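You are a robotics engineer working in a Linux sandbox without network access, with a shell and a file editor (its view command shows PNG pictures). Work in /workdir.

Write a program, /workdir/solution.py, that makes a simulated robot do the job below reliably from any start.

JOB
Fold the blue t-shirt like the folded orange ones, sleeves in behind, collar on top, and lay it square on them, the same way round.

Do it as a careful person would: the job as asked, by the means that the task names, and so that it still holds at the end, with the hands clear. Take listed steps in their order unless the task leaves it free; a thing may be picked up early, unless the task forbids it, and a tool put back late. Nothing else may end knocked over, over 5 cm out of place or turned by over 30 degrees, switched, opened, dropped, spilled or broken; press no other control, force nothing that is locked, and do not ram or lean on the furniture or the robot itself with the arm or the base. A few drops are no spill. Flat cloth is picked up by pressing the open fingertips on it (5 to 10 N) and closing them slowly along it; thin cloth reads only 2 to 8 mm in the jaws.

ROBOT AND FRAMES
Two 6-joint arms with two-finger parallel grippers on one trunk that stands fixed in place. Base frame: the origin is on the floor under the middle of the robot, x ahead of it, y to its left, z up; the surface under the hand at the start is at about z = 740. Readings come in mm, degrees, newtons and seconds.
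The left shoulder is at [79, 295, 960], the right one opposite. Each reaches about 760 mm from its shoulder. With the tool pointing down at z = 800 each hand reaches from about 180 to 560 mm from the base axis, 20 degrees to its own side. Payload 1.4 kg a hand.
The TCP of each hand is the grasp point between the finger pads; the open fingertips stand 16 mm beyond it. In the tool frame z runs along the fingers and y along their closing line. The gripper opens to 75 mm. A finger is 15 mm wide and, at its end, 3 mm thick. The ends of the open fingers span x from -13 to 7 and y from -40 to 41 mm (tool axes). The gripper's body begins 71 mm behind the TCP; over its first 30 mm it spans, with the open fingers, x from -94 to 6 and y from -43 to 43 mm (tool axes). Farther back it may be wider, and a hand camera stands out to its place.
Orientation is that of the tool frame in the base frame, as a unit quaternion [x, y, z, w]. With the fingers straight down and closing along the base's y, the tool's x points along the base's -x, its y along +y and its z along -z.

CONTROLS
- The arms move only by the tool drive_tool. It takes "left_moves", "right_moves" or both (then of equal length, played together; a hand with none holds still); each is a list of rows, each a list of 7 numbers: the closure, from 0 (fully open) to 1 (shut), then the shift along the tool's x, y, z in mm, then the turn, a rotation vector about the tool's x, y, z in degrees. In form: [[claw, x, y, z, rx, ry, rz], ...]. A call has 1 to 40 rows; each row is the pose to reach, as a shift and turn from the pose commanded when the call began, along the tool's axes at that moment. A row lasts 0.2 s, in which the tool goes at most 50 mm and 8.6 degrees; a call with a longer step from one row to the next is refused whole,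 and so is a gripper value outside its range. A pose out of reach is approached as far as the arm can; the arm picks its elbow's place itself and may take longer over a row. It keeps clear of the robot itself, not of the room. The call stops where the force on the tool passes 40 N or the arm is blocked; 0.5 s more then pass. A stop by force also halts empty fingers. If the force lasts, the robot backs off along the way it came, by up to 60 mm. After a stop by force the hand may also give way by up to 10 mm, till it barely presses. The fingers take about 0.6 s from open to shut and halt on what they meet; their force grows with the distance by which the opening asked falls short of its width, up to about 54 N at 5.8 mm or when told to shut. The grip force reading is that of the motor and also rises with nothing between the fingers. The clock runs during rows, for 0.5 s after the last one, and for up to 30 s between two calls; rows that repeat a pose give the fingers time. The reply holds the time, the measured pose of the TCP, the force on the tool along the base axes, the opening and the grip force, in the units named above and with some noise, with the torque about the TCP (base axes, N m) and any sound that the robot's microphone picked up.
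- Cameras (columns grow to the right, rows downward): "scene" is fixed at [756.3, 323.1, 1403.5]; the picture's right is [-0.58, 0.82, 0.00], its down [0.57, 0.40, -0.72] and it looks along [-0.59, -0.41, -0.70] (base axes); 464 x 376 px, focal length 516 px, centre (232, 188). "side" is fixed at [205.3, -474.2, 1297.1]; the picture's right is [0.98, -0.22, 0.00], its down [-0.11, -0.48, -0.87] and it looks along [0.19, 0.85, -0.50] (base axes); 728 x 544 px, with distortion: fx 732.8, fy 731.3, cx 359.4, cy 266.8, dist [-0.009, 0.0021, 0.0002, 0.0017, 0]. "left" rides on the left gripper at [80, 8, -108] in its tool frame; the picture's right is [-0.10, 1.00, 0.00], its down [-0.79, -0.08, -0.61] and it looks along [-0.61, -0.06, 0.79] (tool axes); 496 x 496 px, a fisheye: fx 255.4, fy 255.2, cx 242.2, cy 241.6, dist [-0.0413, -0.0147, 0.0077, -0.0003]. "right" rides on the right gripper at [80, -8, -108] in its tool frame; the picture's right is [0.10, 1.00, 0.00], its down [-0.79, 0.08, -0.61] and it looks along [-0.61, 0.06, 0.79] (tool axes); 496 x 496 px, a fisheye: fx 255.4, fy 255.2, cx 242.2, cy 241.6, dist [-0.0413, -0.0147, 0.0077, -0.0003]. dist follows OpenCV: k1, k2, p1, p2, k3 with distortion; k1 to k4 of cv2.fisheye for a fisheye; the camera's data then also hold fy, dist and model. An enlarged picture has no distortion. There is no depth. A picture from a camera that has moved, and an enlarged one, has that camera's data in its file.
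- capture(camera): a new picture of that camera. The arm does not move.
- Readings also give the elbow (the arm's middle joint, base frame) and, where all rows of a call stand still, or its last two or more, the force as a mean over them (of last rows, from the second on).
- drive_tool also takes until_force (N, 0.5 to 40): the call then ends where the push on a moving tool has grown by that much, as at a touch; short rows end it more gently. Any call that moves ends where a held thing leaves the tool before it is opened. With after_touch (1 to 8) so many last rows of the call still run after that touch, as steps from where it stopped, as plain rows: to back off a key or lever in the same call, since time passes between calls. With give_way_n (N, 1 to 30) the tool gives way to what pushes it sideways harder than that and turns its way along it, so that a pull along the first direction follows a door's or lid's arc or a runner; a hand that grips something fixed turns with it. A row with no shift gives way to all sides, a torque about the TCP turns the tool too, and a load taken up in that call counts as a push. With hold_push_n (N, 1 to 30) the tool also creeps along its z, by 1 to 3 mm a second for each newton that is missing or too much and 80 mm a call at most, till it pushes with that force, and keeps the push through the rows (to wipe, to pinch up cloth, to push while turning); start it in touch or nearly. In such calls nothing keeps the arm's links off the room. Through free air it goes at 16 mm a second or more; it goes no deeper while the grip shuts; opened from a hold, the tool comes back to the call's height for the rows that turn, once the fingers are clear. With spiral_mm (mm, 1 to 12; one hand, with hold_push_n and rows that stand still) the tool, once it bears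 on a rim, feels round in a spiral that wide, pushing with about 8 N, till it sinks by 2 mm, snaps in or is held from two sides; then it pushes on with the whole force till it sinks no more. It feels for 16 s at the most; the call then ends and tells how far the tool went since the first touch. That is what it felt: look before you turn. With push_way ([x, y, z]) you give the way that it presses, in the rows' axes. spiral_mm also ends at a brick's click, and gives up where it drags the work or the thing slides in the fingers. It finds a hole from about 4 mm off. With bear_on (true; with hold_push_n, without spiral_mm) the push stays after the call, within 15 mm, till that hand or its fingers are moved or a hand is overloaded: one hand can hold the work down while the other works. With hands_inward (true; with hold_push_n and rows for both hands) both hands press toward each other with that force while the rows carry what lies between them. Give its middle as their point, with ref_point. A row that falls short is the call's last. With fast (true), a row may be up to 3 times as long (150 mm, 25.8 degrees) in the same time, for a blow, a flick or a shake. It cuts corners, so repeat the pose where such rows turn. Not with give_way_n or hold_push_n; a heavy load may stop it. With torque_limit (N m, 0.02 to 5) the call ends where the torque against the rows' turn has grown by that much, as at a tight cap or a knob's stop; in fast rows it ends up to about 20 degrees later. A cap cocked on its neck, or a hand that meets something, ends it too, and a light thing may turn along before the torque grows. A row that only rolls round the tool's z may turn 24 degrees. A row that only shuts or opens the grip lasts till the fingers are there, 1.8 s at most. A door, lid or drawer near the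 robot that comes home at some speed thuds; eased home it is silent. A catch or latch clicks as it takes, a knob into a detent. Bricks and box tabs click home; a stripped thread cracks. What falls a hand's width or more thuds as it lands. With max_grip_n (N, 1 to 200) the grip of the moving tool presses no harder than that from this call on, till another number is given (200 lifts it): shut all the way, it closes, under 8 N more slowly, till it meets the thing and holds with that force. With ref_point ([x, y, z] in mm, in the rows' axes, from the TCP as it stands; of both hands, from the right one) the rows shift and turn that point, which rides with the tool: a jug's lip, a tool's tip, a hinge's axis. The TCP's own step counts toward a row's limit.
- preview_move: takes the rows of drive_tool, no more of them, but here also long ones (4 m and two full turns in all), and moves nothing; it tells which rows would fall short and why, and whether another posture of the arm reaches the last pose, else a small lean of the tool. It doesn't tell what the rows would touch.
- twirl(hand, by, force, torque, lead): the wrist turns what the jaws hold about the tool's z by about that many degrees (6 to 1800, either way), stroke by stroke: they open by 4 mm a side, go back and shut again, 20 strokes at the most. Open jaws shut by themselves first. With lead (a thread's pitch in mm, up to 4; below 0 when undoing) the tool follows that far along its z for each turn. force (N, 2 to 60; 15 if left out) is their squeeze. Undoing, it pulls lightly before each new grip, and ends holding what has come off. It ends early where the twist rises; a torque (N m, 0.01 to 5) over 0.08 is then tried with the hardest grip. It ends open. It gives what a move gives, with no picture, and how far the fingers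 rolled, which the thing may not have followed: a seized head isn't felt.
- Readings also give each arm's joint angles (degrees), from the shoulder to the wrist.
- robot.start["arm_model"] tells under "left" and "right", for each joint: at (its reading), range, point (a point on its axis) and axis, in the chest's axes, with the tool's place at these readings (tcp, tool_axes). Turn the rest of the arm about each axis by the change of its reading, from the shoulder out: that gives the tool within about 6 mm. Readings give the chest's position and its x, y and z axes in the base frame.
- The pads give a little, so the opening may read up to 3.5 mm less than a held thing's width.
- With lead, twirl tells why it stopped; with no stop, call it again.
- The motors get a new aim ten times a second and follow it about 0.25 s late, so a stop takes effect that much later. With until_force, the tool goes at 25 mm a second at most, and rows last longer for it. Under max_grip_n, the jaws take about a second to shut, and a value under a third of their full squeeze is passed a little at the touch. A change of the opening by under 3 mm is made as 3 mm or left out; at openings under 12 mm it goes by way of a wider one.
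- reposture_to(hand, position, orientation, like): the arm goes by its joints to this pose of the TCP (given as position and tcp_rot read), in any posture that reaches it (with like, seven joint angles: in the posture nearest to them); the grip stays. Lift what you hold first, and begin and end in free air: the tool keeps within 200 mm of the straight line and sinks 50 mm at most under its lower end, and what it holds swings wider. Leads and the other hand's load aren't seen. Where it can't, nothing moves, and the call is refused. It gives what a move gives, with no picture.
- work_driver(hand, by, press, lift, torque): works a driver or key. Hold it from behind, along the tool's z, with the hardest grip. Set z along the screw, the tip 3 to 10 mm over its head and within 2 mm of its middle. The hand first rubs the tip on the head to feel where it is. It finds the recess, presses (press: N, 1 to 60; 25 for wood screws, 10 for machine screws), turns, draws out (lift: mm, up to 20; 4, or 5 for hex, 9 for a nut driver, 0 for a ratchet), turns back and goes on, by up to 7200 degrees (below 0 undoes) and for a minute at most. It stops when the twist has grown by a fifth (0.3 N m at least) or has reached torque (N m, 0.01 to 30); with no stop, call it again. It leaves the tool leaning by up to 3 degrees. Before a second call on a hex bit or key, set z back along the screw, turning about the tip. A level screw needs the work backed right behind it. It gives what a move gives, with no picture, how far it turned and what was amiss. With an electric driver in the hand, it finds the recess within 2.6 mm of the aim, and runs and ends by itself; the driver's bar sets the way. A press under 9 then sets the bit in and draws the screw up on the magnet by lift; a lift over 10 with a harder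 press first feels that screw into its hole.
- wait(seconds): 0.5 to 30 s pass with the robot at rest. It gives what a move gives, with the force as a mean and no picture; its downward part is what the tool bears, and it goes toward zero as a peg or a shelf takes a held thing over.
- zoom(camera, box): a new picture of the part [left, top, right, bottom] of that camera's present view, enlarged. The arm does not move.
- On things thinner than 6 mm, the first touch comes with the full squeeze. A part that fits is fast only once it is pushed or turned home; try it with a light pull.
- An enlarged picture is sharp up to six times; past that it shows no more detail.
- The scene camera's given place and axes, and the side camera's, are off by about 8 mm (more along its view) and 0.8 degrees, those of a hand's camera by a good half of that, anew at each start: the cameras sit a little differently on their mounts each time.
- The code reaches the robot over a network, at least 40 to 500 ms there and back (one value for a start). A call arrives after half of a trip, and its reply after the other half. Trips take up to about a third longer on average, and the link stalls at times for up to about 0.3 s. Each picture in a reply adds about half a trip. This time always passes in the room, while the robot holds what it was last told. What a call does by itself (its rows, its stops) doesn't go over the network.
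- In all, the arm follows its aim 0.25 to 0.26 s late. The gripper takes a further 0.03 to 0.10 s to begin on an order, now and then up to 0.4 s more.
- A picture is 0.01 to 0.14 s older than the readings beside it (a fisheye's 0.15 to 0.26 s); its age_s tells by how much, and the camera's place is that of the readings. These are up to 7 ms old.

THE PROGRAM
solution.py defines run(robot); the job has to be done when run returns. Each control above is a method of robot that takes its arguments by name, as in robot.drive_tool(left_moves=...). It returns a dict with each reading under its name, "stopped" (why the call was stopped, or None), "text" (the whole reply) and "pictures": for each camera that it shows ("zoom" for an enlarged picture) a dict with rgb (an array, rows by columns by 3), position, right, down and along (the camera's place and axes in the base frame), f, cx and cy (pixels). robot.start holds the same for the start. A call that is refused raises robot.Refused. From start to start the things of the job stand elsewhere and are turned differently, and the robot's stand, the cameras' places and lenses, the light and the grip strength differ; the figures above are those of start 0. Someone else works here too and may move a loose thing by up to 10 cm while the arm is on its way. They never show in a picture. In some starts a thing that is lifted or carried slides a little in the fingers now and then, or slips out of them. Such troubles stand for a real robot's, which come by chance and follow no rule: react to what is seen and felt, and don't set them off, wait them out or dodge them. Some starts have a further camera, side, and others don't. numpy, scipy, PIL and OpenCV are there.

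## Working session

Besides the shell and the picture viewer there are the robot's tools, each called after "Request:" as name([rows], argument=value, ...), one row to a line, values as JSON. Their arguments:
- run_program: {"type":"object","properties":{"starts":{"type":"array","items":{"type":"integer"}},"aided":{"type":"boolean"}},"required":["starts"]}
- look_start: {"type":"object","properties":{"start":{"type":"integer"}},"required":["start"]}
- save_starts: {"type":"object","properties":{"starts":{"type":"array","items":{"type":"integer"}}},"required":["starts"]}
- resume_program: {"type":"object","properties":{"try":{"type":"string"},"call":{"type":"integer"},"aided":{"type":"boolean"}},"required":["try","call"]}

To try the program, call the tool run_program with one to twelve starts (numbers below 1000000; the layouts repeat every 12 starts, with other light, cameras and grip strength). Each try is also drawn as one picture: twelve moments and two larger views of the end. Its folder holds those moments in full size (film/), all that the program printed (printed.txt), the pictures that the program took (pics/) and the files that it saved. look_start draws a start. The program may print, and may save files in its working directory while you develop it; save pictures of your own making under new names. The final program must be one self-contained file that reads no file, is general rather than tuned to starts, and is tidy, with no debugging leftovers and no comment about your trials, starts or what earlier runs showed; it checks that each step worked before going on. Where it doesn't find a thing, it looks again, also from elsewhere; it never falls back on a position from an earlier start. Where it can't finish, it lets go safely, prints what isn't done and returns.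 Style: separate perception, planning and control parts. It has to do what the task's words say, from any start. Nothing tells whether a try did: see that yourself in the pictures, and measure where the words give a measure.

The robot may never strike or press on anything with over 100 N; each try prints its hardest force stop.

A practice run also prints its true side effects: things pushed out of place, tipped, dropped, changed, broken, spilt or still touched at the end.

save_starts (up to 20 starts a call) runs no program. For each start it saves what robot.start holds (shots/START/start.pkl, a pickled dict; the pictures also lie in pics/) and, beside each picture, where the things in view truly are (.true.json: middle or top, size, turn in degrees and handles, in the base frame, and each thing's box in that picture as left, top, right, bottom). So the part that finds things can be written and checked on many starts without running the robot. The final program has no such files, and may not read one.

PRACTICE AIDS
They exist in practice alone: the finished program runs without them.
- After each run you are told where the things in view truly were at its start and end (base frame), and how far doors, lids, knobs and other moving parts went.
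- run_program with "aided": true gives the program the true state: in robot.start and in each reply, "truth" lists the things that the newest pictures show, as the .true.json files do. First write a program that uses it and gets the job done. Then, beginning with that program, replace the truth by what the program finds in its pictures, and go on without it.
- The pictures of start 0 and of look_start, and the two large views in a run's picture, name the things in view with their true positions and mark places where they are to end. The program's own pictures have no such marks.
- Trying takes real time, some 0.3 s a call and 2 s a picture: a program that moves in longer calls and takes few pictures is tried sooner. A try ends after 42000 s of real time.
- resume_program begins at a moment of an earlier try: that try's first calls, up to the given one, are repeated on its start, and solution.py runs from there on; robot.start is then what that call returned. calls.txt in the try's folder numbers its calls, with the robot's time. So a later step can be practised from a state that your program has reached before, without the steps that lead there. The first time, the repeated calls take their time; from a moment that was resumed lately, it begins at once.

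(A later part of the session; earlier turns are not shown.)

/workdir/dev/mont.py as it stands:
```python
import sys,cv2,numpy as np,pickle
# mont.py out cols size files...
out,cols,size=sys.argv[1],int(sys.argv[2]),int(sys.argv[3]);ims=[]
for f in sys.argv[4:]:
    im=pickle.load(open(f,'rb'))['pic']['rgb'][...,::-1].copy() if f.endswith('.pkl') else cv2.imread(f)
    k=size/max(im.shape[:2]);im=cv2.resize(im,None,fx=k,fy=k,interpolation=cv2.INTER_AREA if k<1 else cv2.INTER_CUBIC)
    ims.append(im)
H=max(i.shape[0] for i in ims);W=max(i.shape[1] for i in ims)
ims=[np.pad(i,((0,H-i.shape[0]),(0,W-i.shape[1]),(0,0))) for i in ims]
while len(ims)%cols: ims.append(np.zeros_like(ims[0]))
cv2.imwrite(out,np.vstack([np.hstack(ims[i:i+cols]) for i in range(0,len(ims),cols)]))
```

Request:
run_program(starts=[216,217,218,219,220,221,222,223,224,225,226,227], aided=false)

```text
start 216: the program ran to its end; ended at 406 s after 218 calls; force stops 0; side effects: none; picture: runs/049_start216/film.png
truly, at the start (base frame, mm): blue t-shirt middle [490.0, 77.0, 766.0], its own corners (two of the hem, then the upper outer ends) [[435.0, 53.0, 746.0], [461.0, 100.0, 742.0], [500.0, 44.0, 741.0], [487.0, 223.0, 747.0]], the middle of its top edge [529.0, 116.0, 742.0], 20% lying open; folded orange t-shirt middle [559.0, -316.0, 771.0], turned -92.0 degrees; folded orange t-shirt middle [557.0, -315.0, 750.0], turned -95.0 degrees
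truly, at the end (base frame, mm): blue t-shirt middle [552.0, -298.0, 794.0], its own corners (two of the hem, then the upper outer ends) [[656.0, -233.0, 794.0], [664.0, -304.0, 784.0], [598.0, -292.0, 786.0], [607.0, -339.0, 798.0]], the middle of its top edge [672.0, -306.0, 793.0], 27% lying open; folded orange t-shirt middle [566.0, -298.0, 771.0], turned -84.0 degrees
14 steps ['DONE None False']

start 217: the program ran to its end; ended at 532 s after 324 calls; force stops 0; side effects: none; picture: runs/049_start217/film.png
truly, at the start (base frame, mm): blue t-shirt middle [498.0, 130.0, 766.0], its own corners (two of the hem, then the upper outer ends) [[442.0, 109.0, 746.0], [471.0, 155.0, 742.0], [507.0, 96.0, 741.0], [503.0, 276.0, 747.0]], the middle of its top edge [540.0, 166.0, 742.0], 20% lying open; folded orange t-shirt middle [451.0, -377.0, 771.0], turned -80.0 degrees; folded orange t-shirt middle [451.0, -367.0, 750.0], turned -83.0 degrees
truly, at the end (base frame, mm): blue t-shirt middle [425.0, -369.0, 794.0], its own corners (two of the hem, then the upper outer ends) [[529.0, -329.0, 790.0], [536.0, -366.0, 786.0], [476.0, -344.0, 786.0], [486.0, -385.0, 805.0]], the middle of its top edge [546.0, -348.0, 785.0], 27% lying open; folded orange t-shirt middle [449.0, -370.0, 771.0], turned -82.0 degrees; folded orange t-shirt middle [450.0, -364.0, 750.0], turned -84.0 degrees
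21 steps ['DONE None False']

start 218: the program ran to its end; ended at 356 s after 208 calls; force stops 0; side effects: none; picture: runs/049_start218/film.png
truly, at the start (base frame, mm): blue t-shirt middle [445.0, -49.0, 766.0], its own corners (two of the hem, then the upper outer ends) [[386.0, -50.0, 746.0], [428.0, -17.0, 742.0], [442.0, -84.0, 741.0], [498.0, 87.0, 747.0]], the middle of its top edge [497.0, -29.0, 742.0], 20% lying open; folded orange t-shirt middle [494.0, -412.0, 771.0], turned -107.0 degrees; folded orange t-shirt middle [492.0, -409.0, 750.0], turned -110.0 degrees
truly, at the end (base frame, mm): blue t-shirt middle [492.0, -403.0, 793.0], its own corners (two of the hem, then the upper outer ends) [[613.0, -372.0, 793.0], [589.0, -467.0, 786.0], [556.0, -410.0, 790.0], [546.0, -430.0, 802.0]], the middle of its top edge [608.0, -437.0, 786.0], 29% lying open; folded orange t-shirt middle [509.0, -408.0, 771.0], turned -105.0 degrees; folded orange t-shirt middle [506.0, -409.0, 750.0], turned -108.0 degrees
14 steps ['DONE None False']

start 219: the program ran to its end; ended at 809 s after 454 calls; force stops 0; side effects: none; picture: runs/049_start219/film.png
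truly, at the start (base frame, mm): blue t-shirt middle [553.0, 35.0, 766.0], its own corners (two of the hem, then the upper outer ends) [[507.0, -4.0, 746.0], [518.0, 49.0, 742.0], [572.0, 6.0, 741.0], [508.0, 174.0, 747.0]], the middle of its top edge [580.0, 83.0, 742.0], 20% lying open; folded orange t-shirt middle [443.0, -321.0, 771.0], turned -93.0 degrees; folded orange t-shirt middle [441.0, -320.0, 750.0], turned -96.0 degrees
truly, at the end (base frame, mm): blue t-shirt middle [442.0, -314.0, 794.0], its own corners (two of the hem, then the upper outer ends) [[530.0, -294.0, 794.0], [543.0, -346.0, 792.0], [510.0, -279.0, 789.0], [486.0, -357.0, 805.0]], the middle of its top edge [567.0, -305.0, 781.0], 29% lying open; folded orange t-shirt middle [449.0, -304.0, 771.0], turned -90.0 degrees; folded orange t-shirt middle [446.0, -303.0, 750.0], turned -93.0 degrees
31 steps ['DONE None False']

start 220: the program ran to its end; ended at 1774 s after 1120 calls; force stops 0; side effects: none; picture: runs/049_start220/film.png
truly, at the start (base frame, mm): blue t-shirt middle [459.0, -356.0, 766.0], its own corners (two of the hem, then the upper outer ends) [[419.0, -313.0, 746.0], [472.0, -321.0, 742.0], [431.0, -377.0, 741.0], [596.0, -305.0, 747.0]], the middle of its top edge [509.0, -381.0, 742.0], 20% lying open; folded orange t-shirt middle [141.0, -578.0, 771.0], turned -158.0 degrees; folded orange t-shirt middle [146.0, -572.0, 750.0], turned -161.0 degrees
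truly, at the end (base frame, mm): blue t-shirt middle [565.0, -191.0, 750.0], its own corners (two of the hem, then the upper outer ends) [[575.0, -439.0, 742.0], [593.0, -382.0, 769.0], [672.0, -62.0, 760.0], [368.0, -172.0, 747.0]], the middle of its top edge [594.0, 2.0, 744.0], 65% lying open
75 steps ['TIMEOUT']

start 221: the program ran to its end; ended at 842 s after 444 calls; force stops 0; side effects: none; picture: runs/049_start221/film.png
truly, at the start (base frame, mm): blue t-shirt middle [392.0, 265.0, 766.0], its own corners (two of the hem, then the upper outer ends) [[383.0, 206.0, 746.0], [357.0, 253.0, 742.0], [425.0, 256.0, 741.0], [266.0, 339.0, 747.0]], the middle of its top edge [380.0, 319.0, 742.0], 20% lying open; folded orange t-shirt middle [611.0, 74.0, 771.0], turned -58.0 degrees; folded orange t-shirt middle [609.0, 73.0, 750.0], turned -61.0 degrees
truly, at the end (base frame, mm): blue t-shirt middle [598.0, 62.0, 797.0], its own corners (two of the hem, then the upper outer ends) [[678.0, 158.0, 785.0], [706.0, 80.0, 783.0], [638.0, 80.0, 788.0], [674.0, 52.0, 809.0]], the middle of its top edge [712.0, 89.0, 790.0], 26% lying open; folded orange t-shirt middle [603.0, 69.0, 771.0], turned -68.0 degrees
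30 steps ['DONE None False']

start 222: the program ran to its end; ended at 1992 s after 1460 calls; force stops 0; side effects: ct tee on the floor; picture: runs/049_start222/film.png
truly, at the start (base frame, mm): blue t-shirt middle [551.0, -87.0, 766.0], its own corners (two of the hem, then the upper outer ends) [[498.0, -113.0, 746.0], [521.0, -65.0, 742.0], [563.0, -120.0, 741.0], [541.0, 59.0, 747.0]], the middle of its top edge [589.0, -46.0, 742.0], 20% lying open; folded orange t-shirt middle [536.0, -462.0, 771.0], turned -105.0 degrees; folded orange t-shirt middle [534.0, -460.0, 750.0], turned -108.0 degrees
truly, at the end (base frame, mm): blue t-shirt middle [271.0, -82.0, 26.0], its own corners (two of the hem, then the upper outer ends) [[186.0, -74.0, 85.0], [184.0, -22.0, 52.0], [216.0, -226.0, 1.0], [340.0, 138.0, 9.0]], the middle of its top edge [329.0, -25.0, 2.0], 28% lying open
72 steps ['TIMEOUT']

start 223: the program ran to its end; ended at 584 s after 325 calls; force stops 0; side effects: none; picture: runs/049_start223/film.png
truly, at the start (base frame, mm): blue t-shirt middle [427.0, 49.0, 766.0], its own corners (two of the hem, then the upper outer ends) [[373.0, 24.0, 746.0], [397.0, 72.0, 742.0], [438.0, 16.0, 741.0], [419.0, 195.0, 747.0]], the middle of its top edge [465.0, 89.0, 742.0], 20% lying open
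truly, at the end (base frame, mm): blue t-shirt middle [421.0, -417.0, 794.0], its own corners (two of the hem, then the upper outer ends) [[521.0, -402.0, 793.0], [516.0, -495.0, 788.0], [480.0, -406.0, 804.0], [469.0, -427.0, 800.0]], the middle of its top edge [532.0, -458.0, 782.0], 30% lying open; folded orange t-shirt middle [422.0, -420.0, 771.0], turned -110.0 degrees; folded orange t-shirt middle [420.0, -417.0, 750.0], turned -112.0 degrees
21 steps ['DONE None False']

start 224: the program ran to its end; ended at 979 s after 476 calls; force stops 0; side effects: none; picture: runs/049_start224/film.png
truly, at the start (base frame, mm): blue t-shirt middle [281.0, -335.0, 766.0], its own corners (two of the hem, then the upper outer ends) [[235.0, -296.0, 746.0], [289.0, -298.0, 742.0], [256.0, -359.0, 741.0], [410.0, -266.0, 747.0]], the middle of its top edge [333.0, -352.0, 742.0], 20% lying open
truly, at the end (base frame, mm): blue t-shirt middle [138.0, -716.0, 794.0], its own corners (two of the hem, then the upper outer ends) [[271.0, -753.0, 789.0], [208.0, -820.0, 793.0], [198.0, -744.0, 801.0], [196.0, -734.0, 794.0]], the middle of its top edge [220.0, -789.0, 798.0], 28% lying open; folded orange t-shirt middle [147.0, -715.0, 771.0], turned -127.0 degrees; folded orange t-shirt middle [155.0, -716.0, 750.0], turned -130.0 degrees
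30 steps ['DONE None True']

start 225: the program ran to its end; ended at 800 s after 462 calls; force stops 0; side effects: none; picture: runs/049_start225/film.png
truly, at the start (base frame, mm): blue t-shirt middle [520.0, 70.0, 766.0], its own corners (two of the hem, then the upper outer ends) [[461.0, 64.0, 746.0], [500.0, 101.0, 742.0], [520.0, 35.0, 741.0], [562.0, 210.0, 747.0]], the middle of its top edge [570.0, 95.0, 742.0], 20% lying open; folded orange t-shirt middle [512.0, -353.0, 771.0], turned -114.0 degrees; folded orange t-shirt middle [511.0, -345.0, 750.0], turned -116.0 degrees
truly, at the end (base frame, mm): blue t-shirt middle [494.0, -342.0, 795.0], its own corners (two of the hem, then the upper outer ends) [[607.0, -335.0, 789.0], [566.0, -437.0, 789.0], [533.0, -340.0, 786.0], [544.0, -411.0, 805.0]], the middle of its top edge [618.0, -371.0, 782.0], 28% lying open; folded orange t-shirt middle [500.0, -346.0, 771.0], turned -107.0 degrees; folded orange t-shirt middle [497.0, -347.0, 750.0], turned -110.0 degrees
31 steps ['DONE None False']

start 226: the program ran to its end; ended at 438 s after 205 calls; force stops 0; side effects: none; picture: runs/049_start226/film.png
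truly, at the start (base frame, mm): blue t-shirt middle [499.0, 90.0, 766.0], its own corners (two of the hem, then the upper outer ends) [[454.0, 50.0, 746.0], [464.0, 103.0, 742.0], [519.0, 61.0, 741.0], [452.0, 228.0, 747.0]], the middle of its top edge [525.0, 139.0, 742.0], 20% lying open; folded orange t-shirt middle [469.0, -330.0, 771.0], turned -65.0 degrees; folded orange t-shirt middle [466.0, -327.0, 750.0], turned -68.0 degrees
truly, at the end (base frame, mm): blue t-shirt middle [459.0, -343.0, 794.0], its own corners (two of the hem, then the upper outer ends) [[529.0, -277.0, 801.0], [595.0, -363.0, 788.0], [518.0, -315.0, 792.0], [529.0, -322.0, 799.0]], the middle of its top edge [568.0, -291.0, 785.0], 29% lying open; folded orange t-shirt middle [469.0, -330.0, 771.0], turned -65.0 degrees; folded orange t-shirt middle [466.0, -327.0, 750.0], turned -68.0 degrees
13 steps ['DONE None False']

start 227: the program ran to its end; ended at 1768 s after 970 calls; force stops 0; side effects: none; picture: runs/049_start227/film.png
truly, at the start (base frame, mm): blue t-shirt middle [500.0, 82.0, 766.0], its own corners (two of the hem, then the upper outer ends) [[446.0, 57.0, 746.0], [470.0, 105.0, 742.0], [511.0, 49.0, 741.0], [493.0, 228.0, 747.0]], the middle of its top edge [539.0, 122.0, 742.0], 20% lying open; folded orange t-shirt middle [569.0, -292.0, 771.0], turned -111.0 degrees; folded orange t-shirt middle [568.0, -286.0, 750.0], turned -114.0 degrees
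truly, at the end (base frame, mm): blue t-shirt middle [557.0, -291.0, 794.0], its own corners (two of the hem, then the upper outer ends) [[672.0, -257.0, 785.0], [657.0, -356.0, 788.0], [607.0, -305.0, 790.0], [617.0, -318.0, 805.0]], the middle of its top edge [667.0, -331.0, 785.0], 29% lying open; folded orange t-shirt middle [555.0, -292.0, 771.0], turned -103.0 degrees; folded orange t-shirt middle [550.0, -294.0, 750.0], turned -105.0 degrees
68 steps ['DONE None False']
```

```bash
cd /workdir/dev; cp sol.py sol049.py; cat fin.py; cat short.py; for k in 216 217 218 219 220 221 222 223 224 225 226 227; do echo $k $(grep -o 'real=[0-9]*/[0-9]*' ../runs/049_start$k/log.txt | tail -1) $(grep '>> STEP' ../runs/049_start$k/log.txt | awk '{printf "%s", substr($3,1,2) " "}'); done
```

```text
"final stack views: fin.py run"
import sys,glob,os
F=[]
for d in sorted(glob.glob(f'/workdir/runs/{sys.argv[1]}_start*')):
    f=sorted(glob.glob(d+'/top_*_inspect_blue.png'),key=lambda s:int(s.split('top_')[1].split('_')[0]))
    g=sorted(glob.glob(d+'/top_*_restore_blue.png'),key=lambda s:int(s.split('top_')[1].split('_')[0]))
    F+=f[-1:]+g[-1:]
os.system('python3 /workdir/dev/mont.py /tmp/m.png 6 320 '+' '.join(F))
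"one line per step: short.py run starts..."
import sys,re
for st in sys.argv[2:]:
    print('==',st);line=''
    for l in open(f'/workdir/runs/{sys.argv[1]}_start{st}/log.txt'):
        if not l.startswith('>> '): continue
        l=l[3:].strip();w=l.split()
        if w[0]=='STEP':
            if line: print(line)
            line=f'{w[3]} {w[1]}'
        elif w[0]=='LOOK' and 'blue' in w[1]: line+=f' #{w[1][:2]}'
        elif w[0]=='lie' and ' fit' not in line: line+=f' fit{w[2]}{"U" if w[-1]=="True" else "d"}'
        elif w[0]=='HOLD': line+=f' {w[1][:4]} {w[2]} r{w[4]} g{w[6]} '+re.search(r'\] \S+ (-?\d+)',l).group(1)
        elif w[0]=='pinch': line+=' P'+'/'.join(re.findall(r'\], ([\d.]+)\)',l))
        elif w[0]=='taut': line+=f' ->{w[-1]}'
        elif w[0].endswith('_flaw'): line+=f' {w[0][:-5]} {w[1]} '+re.search(r'w (\[.*?\])',l).group(1).replace(', ',' ')+' '+l[l.index('out'):]
        elif w[0]=='PRINT': line+=' !'+' '.join(w[1:])[:70]
        elif w[0] in('tow','shove','DONE','TIMEOUT','FAILED','NO'): line+=' '+' '.join(w[:1 if w[0] in('tow','shove') else 6])
    print(line)
216 real=1/2804 sp sp sp sp sp sp sp tu ha st st in re re
217 real=1/4452 sp sp sp sp sp sp sp tu sp sp sp sp sp tu ha st st in in re re
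218 real=1/2696 sp sp sp sp tu sp sp tu ha st st in re re
219 real=1/5837 sp sp sp sp sp sp sp sp sp sp sp sp sp sp sp tu ha sp sp tu ha sp sp sp tu ha st st in re re
220 real=69/10506 sp sp sp sp sp tu ha st st st st st st st in in in re re re re re fe sp fe sp sp sp sp sp sp sp sp sp sp sp tu sp tu ha sp sp sp sp sp sp sp sp sp tu ha ha ha sp sp sp sp sp sp sp sp sp sp fe sp sp sp sp sp sp sp sp sp sp sp
221 real=1/4507 sp sp sp sp sp sp sp sp sp sp sp tu sp tu sp tu ha ha sp sp sp tu ha st st st in re re re
222 real=5/10543 sp sp sp sp tu sp tu ha st sp sp sp sp sp sp tu sp tu sp tu ha st st st st in in in re re fe sp sp sp sp sp sp tu ha st sp sp sp sp sp sp fe fe fe sp sp sp fe fe fe sp sp sp fe fe fe sp sp sp fe fe fe sp sp sp fe fe
223 real=1/4263 sp sp sp sp sp sp sp sp sp sp sp sp tu sp tu ha st st in re re
224 real=1/5609 sp sp sp sp sp sp sp sp sp sp sp sp sp sp tu ha st st st st st st st in re re re re re re
225 real=1/5815 sp sp sp sp sp sp sp sp sp sp sp fe sp sp fe sp sp sp sp sp sp sp sp tu ha st st in re re re
226 real=1/3235 sp sp sp sp sp sp tu sp tu ha st in re
227 real=1/10808 sp sp sp sp sp sp tu ha st st st in in in re re re re fe sp sp sp sp sp sp sp tu ha st st in in in re re fe sp sp sp sp sp sp sp sp sp tu ha st st in in in re re fe sp sp sp sp tu sp tu ha st st in re re
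```

```bash
cd /workdir/dev; python3 fin.py 049; python3 short.py 049 222 | cut -c1-190 | head -52
```

```text
== 222
28 spread #02 fit298d hem 5.8 r0 g-0.0 191 P3.3/3.7 ->215
44 spread #03 fit467U hem 3.2 r0 g0.0 201 P4.1/6.7 ->206
60 spread #04 fit476d seam 2.6 r1 g1.0 345 P4.8/3.3 ->376
78 spread #05 fit541U fold 2.4 r0 g1.0 390 P3.0/3.7 ->450
96 tuck #06 fit791U !flaws [ 0.3 0.3 0.2 0.1 -0.1] 71.0 2.0
102 spread fit791U fold 0.2 r0 g1.0 419 P4.8/4.1 ->458
112 tuck #07 fit881U !flaws [ 0.3 0.2 0.1 0. -0.3] 1.0 6.0 P3.7/3.3
122 halve #08 strip 0.67 [198 189 188 185 187] out 7 fill 0.93 print [64, -17] crease 0 P8.1/7.0
132 stack #09 packet 2.66 [191 200 211 219 177] out 8 fill 0.87 print [-49, -16] crease 1062
138 spread fit171U outl 8.0 r2 g0.0 220 P3.3/7.8 ->251
148 spread #10 fit246U outl 6.3 r1 g-0.0 226 P4.1/3.7 ->366
168 spread #11 fit411U seam 3.0 r0 g-1.0 364 P4.8/5.5 ->405
186 spread #12 fit664U hem 3.3 r7 g0.0 256 P7.0/5.5 ->241
202 spread #13 fit421d seam 1.5 r0 g1.0 361 P5.9/3.7 ->397
218 spread #14 fit437U fold 1.8 r0 g1.0 389 P7.0/4.8 ->425
234 tuck #15 fit592U !flaws [0.5 1. 0.7 0.1 0.2] -21.0 13.0
240 spread fit592U fold 0.9 r0 g1.0 402 P5.9/4.1 ->443
250 tuck #16 fit798U !flaws [ 0.6 0.5 0.3 0. -0.5] -32.0 9.0
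256 spread fit798U fold 0.8 r0 g1.0 422 P5.5/3.7 ->456
266 tuck #17 fit716U !flaws [0.4 0.7 0.3 0.1 0.1] -17.0 2.0 P3.3/4.1
276 halve #18 strip 0.58 [201 184 181 186 200] out 11 fill 0.94 print [61, -9] crease 0 P7.4/8.1
286 stack #19 packet 0.56 [191 196 204 199 189] out 5 fill 0.92 print [-56, -13] crease 150 shove
300 stack #21 packet 0.52 [192 195 204 197 187] out 5 fill 0.92 print [-56, -13] crease 156 shove
314 stack #23 packet 0.55 [193 194 203 197 186] out 5 fill 0.92 print [-57, -12] crease 131 shove
328 stack #25 packet 0.6 [192 194 204 197 189] out 6 fill 0.92 print [-56, -12] crease 169 P6.7/3.3
344 inspect #27 packet 0.84 [189 205 222 227 230] out 10 fill 0.87 print [-61, -6] crease 81 stack 1.16 [183 201 222 228 230] out 26 fill 0.86 print [-51, -12] crease 75 packet 0.84 [189 205
356 inspect #29 packet 1.52 [186 211 226 244 227] out 15 fill 0.81 print [-66, -3] crease 419 packet 1.27 [186 211 226 244 227] out 15 fill 0.81 print [-66, -3] crease 419 P7.4/3.0
368 inspect #31 packet 1.71 [191 218 242 251 194] out 17 fill 0.8 print [-79, -2] crease 581
376 restore #33 shove
388 restore #35
396 fetch #37 P10.4
408 spread #39 fit285U outl 7.7 r3 g0.0 140 P3.3/7.8 ->178
428 spread #40 fit355U outl 5.2 r0 g-0.0 383 P4.4/3.7 ->526
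448 spread #41 fit475d outl 4.4 r0 g0.0 449 P4.4/4.4 ->490
466 spread #42 fit225d hem 3.3 r0 g-0.0 284 P6.7/5.2 ->297
482 spread #43 fit527U seam 1.5 r0 g1.0 345 P7.8/4.1 ->371
498 spread #44 fit640U fold 1.9 r0 g1.0 400 P3.0/3.3 ->430
516 tuck #45 fit608U !flaws [0.5 0.6 0.3 0.2 0. ] 16.0 -4.0 P3.7/4.4
526 halve #46 strip 0.9 [201 173 174 176 184] out 22 fill 0.85 print [62, 4] crease 12 P5.2/4.8
540 stack #47 packet 3.31 [188 216 213 222 214] out 8 fill 0.87 print [-52, -1] crease 1325
546 spread fit144U outl 7.8 r1 g0.0 253 P6.3/8.5 ->285
556 spread #48 fit205U outl 6.4 r0 g-0.0 215 P6.3/7.0 ->195
572 spread #49 fit219d outl 8.1 r0 g0.0 207 P4.1/11.1 ->288
590 spread #50 !spread: nothing blue is on the table
620 spread #51 !spread: nothing blue is on the table
650 spread #52 !spread: nothing blue is on the table
680 fetch #53 !fetch: nothing blue is on the table
710 fetch #54 !fetch: nothing blue is on the table
740 fetch #55 !fetch: nothing blue is on the table
770 spread #56 !spread: nothing blue is on the table
800 spread #57 !spread: nothing blue is on the table
```

View /tmp/m.png

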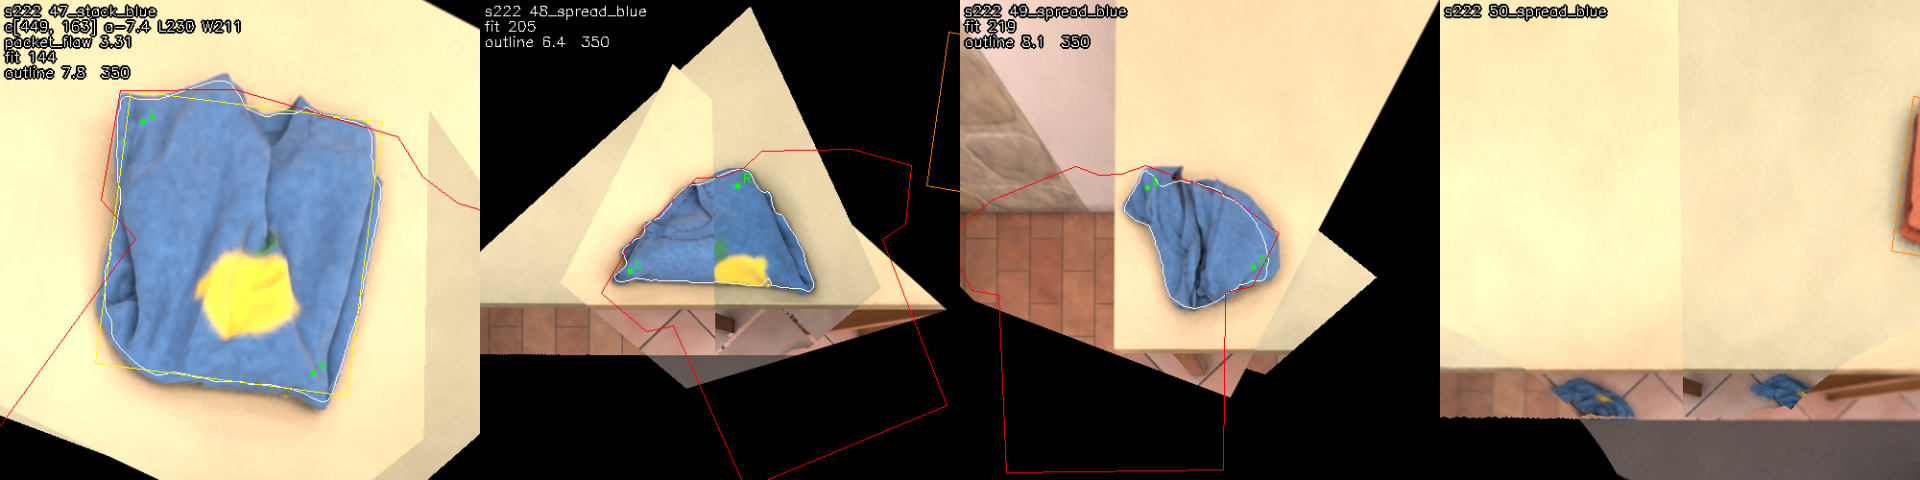

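```bash
cd /workdir/runs/049_start222; awk '/STEP spread call 556/,/STEP spread call 620/' log.txt | grep -v "capture\|zoom" | cut -c1-230 | head -48; python3 /workdir/dev/mont.py /tmp/m.png 4 480 top_47* top_48* top_49* top_50*
```

```text
>> STEP spread call 556 t 1124.3
#558 drive_tool t=1126.7 real=1/6822 rows=6 {'fast': True} L [241, 178, 1120] F[0, 0, -3] w39.6 R [241, -178, 1123] F[0, 1, 0] w39.6 
>> LOOK 48_spread_blue area 37293 print 5443 cut False centre [349, -8] {}
>> lie score 205 origin [246, -114] angle 23 wings 0.3 0.88 face True
>> HOLD outline 6.4 rank 0 up -0.0 ['r'] gap 215 slack True lay [320, -20] 0.0 350 4.4 None | first [('outline', 6.4), ('outline', 6.8), ('outline', 7.0), ('outline', 7.8), ('outline', 7.9)]
#564 drive_tool t=1138.1 real=30/6862 rows=18 {'fast': True} L [294, 130, 756] F[0, 0, 5] w6.3 R [431, -30, 758] F[1, 2, 6] w7.0 
>> pinch ('l', [299, 132, -47, 0], 'err', [-3, -2, -2], 6.3) ('r', [433, -36, 3, 0], 'err', [-1, 5, -2], 7.0)
#566 drive_tool t=1141.5 real=41/6907 rows=10 {'fast': True} L [460, 88, 1248] F[-2, -1, -4] w5.9 R [459, -120, 1262] F[3, 3, 5] w6.7 
#568 drive_tool t=1143.1 real=16/6927 rows=2 {'fast': False} L [462, 100, 1242] F[3, -7, 3] w5.9 R [457, -129, 1264] F[-6, 2, -10] w6.7 
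>> taut 211 -> 195
#570 drive_tool t=1146.7 real=23/6968 rows=5 {'fast': True} L [409, 78, 1254] F[2, 0, 4] w5.9 R [402, -116, 1259] F[1, 0, 2] w6.7 
#572 drive_tool t=1154.5 real=83/7055 rows=33 {'fast': True} L [432, 434, 859] F[0, 0, -4] w40.0 R [243, 274, 860] F[-2, -8, -1] w40.0 
>> STEP spread call 572 t 1154.5
#574 drive_tool t=1157.4 real=1/7059 rows=9 {'fast': True} L [274, 243, 1120] F[1, 1, 0] w40.0 R [241, -177, 1119] F[-2, 0, -3] w40.0 
>> LOOK 49_spread_blue area 29900 print 0 cut False centre [419, 315] {}
>> lie score 219 origin [296, 451] angle 1 wings 0.88 1.0 face False
>> HOLD outline 8.1 rank 0 up 0.0 ['r'] gap 207 slack True lay [320, -20] 0.0 350 4.4 None | first [('outline', 8.1), ('outline', 8.6), ('outline', 8.8), ('outline', 10.4), ('outline', 10.9)]
#580 drive_tool t=1169.3 real=44/7112 rows=20 {'fast': True} L [497, 390, 757] F[3, -1, 7] w4.1 R [366, 239, 769] F[-3, -7, 9] w11.1 
>> pinch ('l', [501, 397, -9, 0], 'err', [-3, -8, -2], 4.1) ('r', [376, 232, 33, 35], 'err', [-2, 11, 9], 11.1)
#582 drive_tool t=1172.8 real=46/7164 rows=11 {'fast': True} L [464, 86, 1252] F[-7, 2, -11] w3.7 R [464, -127, 1255] F[-5, -1, -10] w10.4 
#584 drive_tool t=1174.4 real=18/7187 rows=2 {'fast': False} L [461, 111, 1258] F[-3, 1, -6] w3.7 R [464, -151, 1253] F[6, 4, 8] w10.4 
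#586 drive_tool t=1175.9 real=17/7209 rows=2 {'fast': False} L [463, 130, 1254] F[2, -4, 3] w3.7 R [460, -168, 1253] F[2, 4, 2] w10.4 
>> taut 203 -> 288
#588 drive_tool t=1178.6 real=26/7247 rows=5 {'fast': True} L [410, 120, 1253] F[1, 1, 1] w3.7 R [407, -161, 1263] F[0, -1, 2] w10.4 
#590 drive_tool t=1186.2 real=92/7344 rows=32 {'fast': True} L [244, 144, 857] F[-1, 1, -3] w40.0 R [244, -146, 859] F[0, -2, -3] w40.0 
>> STEP spread call 590 t 1186.2
#592 drive_tool t=1188.6 real=8/7356 rows=6 {'fast': True} L [244, 174, 1121] F[0, 0, -1] w40.0 R [242, -181, 1117] F[0, 0, -2] w40.0 
>> LOOK 50_spread_blue area 0 print 0 cut False centre None {}
#596 drive_tool t=1192.0 real=6/7369 rows=4 {'fast': False} L [268, 202, 1141] F[0, -1, 0] w40.0 R [266, -206, 1139] F[-1, 1, 1] w40.0 
#600 drive_tool t=1195.3 real=7/7382 rows=6 {'fast': True} L [306, 198, 1125] F[0, 0, 1] w40.0 R [305, -199, 1125] F[0, -1, 1] w40.0 
#604 drive_tool t=1198.7 real=8/7396 rows=6 {'fast': True} L [489, 249, 1011] F[1, 1, 1] w40.0 R [491, -250, 1011] F[-2, 1, -1] w40.0 
#608 drive_tool t=1202.1 real=8/7409 rows=6 {'fast': True} L [400, 418, 954] F[2, 0, 0] w40.0 R [399, -418, 955] F[3, 0, 2] w40.0 
#612 drive_tool t=1205.4 real=8/7423 rows=6 {'fast': True} L [160, 499, 1114] F[-1, -1, -2] w40.0 R [162, -503, 1116] F[1, 0, -1] w40.0 
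#616 drive_tool t=1209.1 real=9/7437 rows=8 {'fast': True} L [310, 139, 1037] F[0, 0, 0] w40.0 R [309, -146, 1038] F[-1, -2, -1] w40.0 
>> PRINT spread: nothing blue is on the table
>> SET DOWN Traceback (most recent call last):
  File "solution.py", line 2522, in look_at_shirt
    self.whereabouts = survey.centre if survey.found else self.search(Picture.blue, FLAT)
                                                          ~~~~~~~~~~~^^^^^^^^^^^^^^^^^^^^
  File "solution.py", line 2472, in search
    raise Failure(f"nothing {colour.__name__} is on the table")
sol.Failure: nothing blue is on the table

#620 drive_tool t=1214.3 real=5/7458 rows=4 {'fast': False} L [309, 137, 1037] F[0, 0, 1] w74.7 R [310, -146, 1038] F[1, 1, 1] w74.7 
>> STEP spread call 620 t 1214.3
```

View /tmp/m.png

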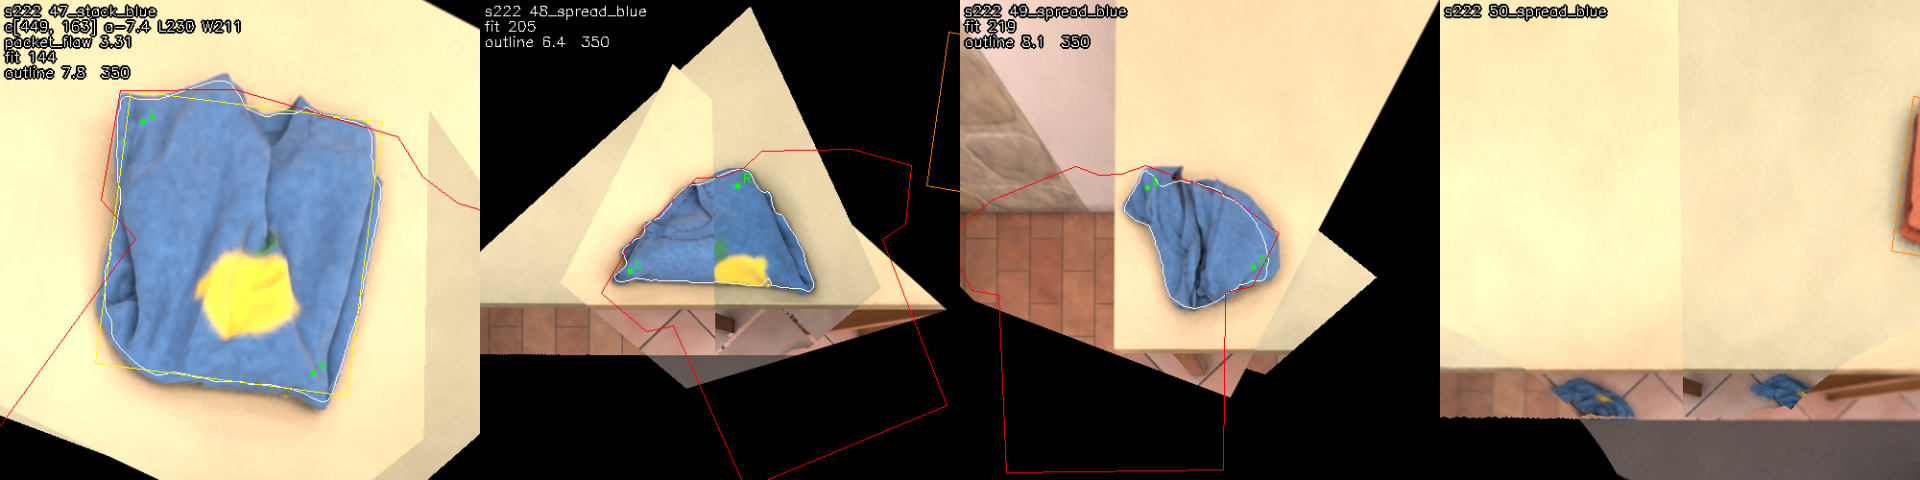

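```bash
cd /workdir/dev; python3 short.py 049 217 220 227 | grep -n "==\|inspect\|halve\|stack.* P" | sed 's/ packet [0-9.]* \[[0-9 ]*\] out [0-9]* fill [0-9.]* print \[[-0-9, ]*\] crease [0-9]* P/ .. P/2' | cut -c1-200; cat dl.py
```

```text
1:== 217
16:242 halve #15 strip 0.73 [204 189 175 173 182] out 18 fill 0.88 print [71, -11] crease 0 P6.8/8.9
18:266 stack #18 packet 0.75 [180 183 183 191 205] out 14 fill 0.89 print [-39, -4] crease 0 P7.0/6.7
19:282 inspect #20 packet 1.02 [183 193 212 225 235] out 15 fill 0.85 print [-50, 3] crease 0 packet 1.02 [183 193 212 225 235] out 15 fill 0.85 print [-50, 3] crease 0 P6.8/8.0
20:294 inspect #22 packet 0.9 [186 198 210 225 218] out 13 fill 0.86 print [-59, -8] crease 106 stack 0.61 [187 197 210 226 217] out 14 fill 0.86 print [-60, -1] crease 106
23:== 220
30:128 halve #08 strip 0.5 [211 194 189 187 147] out 12 fill 0.85 print [74, 4] crease 0 P6.1/6.3
37:224 stack #21 packet 1.0 [188 203 210 211 230] out 15 fill 0.85 print [-40, -13] crease 206 P5.9/8.4
38:238 inspect #23 packet 1.57 [197 206 212 227 221] out 24 fill 0.82 print [-46, -12] crease 156 packet 1.2 [197 206 212 227 221] out 24 fill 0.82 print [-46, -12] crease 156 P8.0/7.8
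39:250 inspect #25 packet 1.17 [203 216 225 244 237] out 16 fill 0.88 print [-60, -9] crease 144 packet 0.83 [203 216 225 244 237] out 16 fill 0.88 print [-60, -9] crease 144 P5.9/7.0
40:262 inspect #27 packet 1.38 [211 217 239 251 189] out 17 fill 0.84 print [-87, -10] crease 438
63:567 halve #57 strip 1.19 [213 206 202 199 159] out 10 fill 0.88 print [71, -21] crease 0
74:729 halve #67 strip 1.0 [199 176 167 168 177] out 24 fill 0.82 print [66, -2] crease 12 !halve: the edge of the shirt is out of reach
75:737 halve #68 strip 1.13 [199 170 165 169 176] out 22 fill 0.84 print [69, -3] crease 0 !halve: the edge of the shirt is out of reach
76:745 halve #69 strip 1.12 [197 168 165 167 175] out 21 fill 0.84 print [69, -3] crease 0 !halve: the edge of the shirt is out of reach
99:== 227
107:140 halve #09 strip 0.28 [197 191 186 184 189] out 6 fill 0.95 print [70, -7] crease 0 P5.5/7.2
110:180 stack #14 packet 0.61 [187 199 199 205 212] out 7 fill 0.91 print [-53, -7] crease 38 P5.8/6.1
111:194 inspect #16 packet 1.13 [190 208 228 238 215] out 12 fill 0.87 print [-67, -9] crease 169 packet 0.88 [190 208 228 238 215] out 12 fill 0.87 print [-67, -9] crease 169 P6.4/5.5
112:206 inspect #18 packet 1.59 [191 222 242 239 198] out 16 fill 0.85 print [-82, -8] crease 262 packet 1.26 [191 222 242 239 198] out 16 fill 0.85 print [-82, -8] crease 262 P6.4/5.2
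113:218 inspect #20 packet 1.51 [200 231 245 227 188] out 11 fill 0.84 print [-90, -6] crease 531
127:422 halve #40 strip 0.85 [194 179 176 171 164] out 16 fill 0.88 print [74, 2] crease 0 P8.7/7.8
129:446 stack #43 packet 1.15 [180 193 206 226 192] out 21 fill 0.83 print [-40, -15] crease 69 P7.0/6.7
130:462 inspect #45 packet 1.04 [178 191 207 221 220] out 12 fill 0.84 print [-52, 0] crease 100 packet 1.04 [178 191 207 221 220] out 12 fill 0.84 print [-52, 0] crease 100 P6.4/5.8
131:474 inspect #47 packet 1.07 [184 192 214 229 229] out 15 fill 0.84 print [-66, 0] crease 100 packet 1.07 [184 192 214 229 229] out 15 fill 0.84 print [-66, 0] crease 100 P5.8/6.1
132:486 inspect #49 packet 1.18 [184 201 221 239 207] out 17 fill 0.84 print [-66, -1] crease 94
146:696 halve #67 strip 0.75 [200 199 176 176 181] out 18 fill 0.87 print [68, -2] crease 6 P6.1/6.4
148:720 stack #70 packet 0.56 [174 187 189 190 185] out 4 fill 0.92 print [-43, -2] crease 19 P6.1/6.4
149:736 inspect #72 packet 1.01 [184 196 213 224 227] out 14 fill 0.85 print [-64, -3] crease 106 packet 1.01 [184 196 213 224 227] out 14 fill 0.85 print [-64, -3] crease 106 P4.9/8.1
150:748 inspect #74 packet 1.02 [189 209 227 234 221] out 9 fill 0.87 print [-70, -7] crease 125 packet 0.85 [189 209 227 234 221] out 9 fill 0.87 print [-70, -7] crease 125 P8.4/8.4
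151:760 inspect #76 packet 1.1 [187 207 224 232 205] out 10 fill 0.86 print [-80, -7] crease 212
162:900 halve #90 strip 0.83 [217 197 185 185 183] out 20 fill 0.87 print [69, -1] crease 106 P6.1/6.7
164:924 stack #93 packet 0.65 [189 195 199 198 194] out 5 fill 0.92 print [-36, -5] crease 0 P6.4/6.1
165:940 inspect #95 packet 0.86 [190 203 215 227 223] out 8 fill 0.87 print [-46, 2] crease 6 stack 0.79 [183 199 212 223 224] out 18 fill 0.85 print [-30, 3] crease 6
"all lays on the pile: before, how, after"
import sys,re,glob,numpy as np
num=lambda s:np.array([float(x) for x in re.findall(r'-?\d+\.?\d*',s)])
I=lambda a:','.join(str(int(round(x))) for x in a)
def fl(l):
    m=re.match(r">> \w+ ([\d.]+) w (\[.*?\]) bounds (\[\[.*?\]\]) out (-?\d+) fill ([\d.]+) print (\[.*?\]) crease (\d+)",l);b=num(m[3])
    return f'{m[1]} w{I(num(m[2]))} {b[2]-b[0]:.0f}x{b[3]-b[1]:.0f} o{m[4]} p{I(num(m[6]))}'
for run in sys.argv[1:]:
  for d in sorted(glob.glob(f'/workdir/runs/{run}*')):
    L=[l for l in open(d+'/log.txt') if l.startswith('>>')]
    for i,l in enumerate(L):
        if not l.startswith('>> pile lay'): continue
        b=[x for x in L[:i] if x.startswith('>> packet_flaw')][-1];p=[x for x in L[:i] if x.startswith('>> pinch')][-1];st=[x for x in L[:i] if x.startswith('>> STEP')][-1].split()[2]
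        s=[x for x in L[i:i+3] if x.startswith('>> lay start')];a=[x for x in L[i:i+22] if x.startswith('>> packet_flaw')];sf=[x for x in L[i:i+26] if x.startswith('>> stack_flaw')]
        if not s or not a: continue
        v=num(s[0]);pl=num(l);pp=num(p)
        print(d[14:].replace('start',''),st[0],fl(b),'| gap',int(pl[3]),'th',I(10*pp[[7,15]]),'sk',I(v[16:18]),'toe',I(v[14:16]),'got',I(v[[4,10]]-v[12:14]),'held',I(v[12:14]),'|',fl(a[0]),sf[0].split()[2] if sf else '')
```

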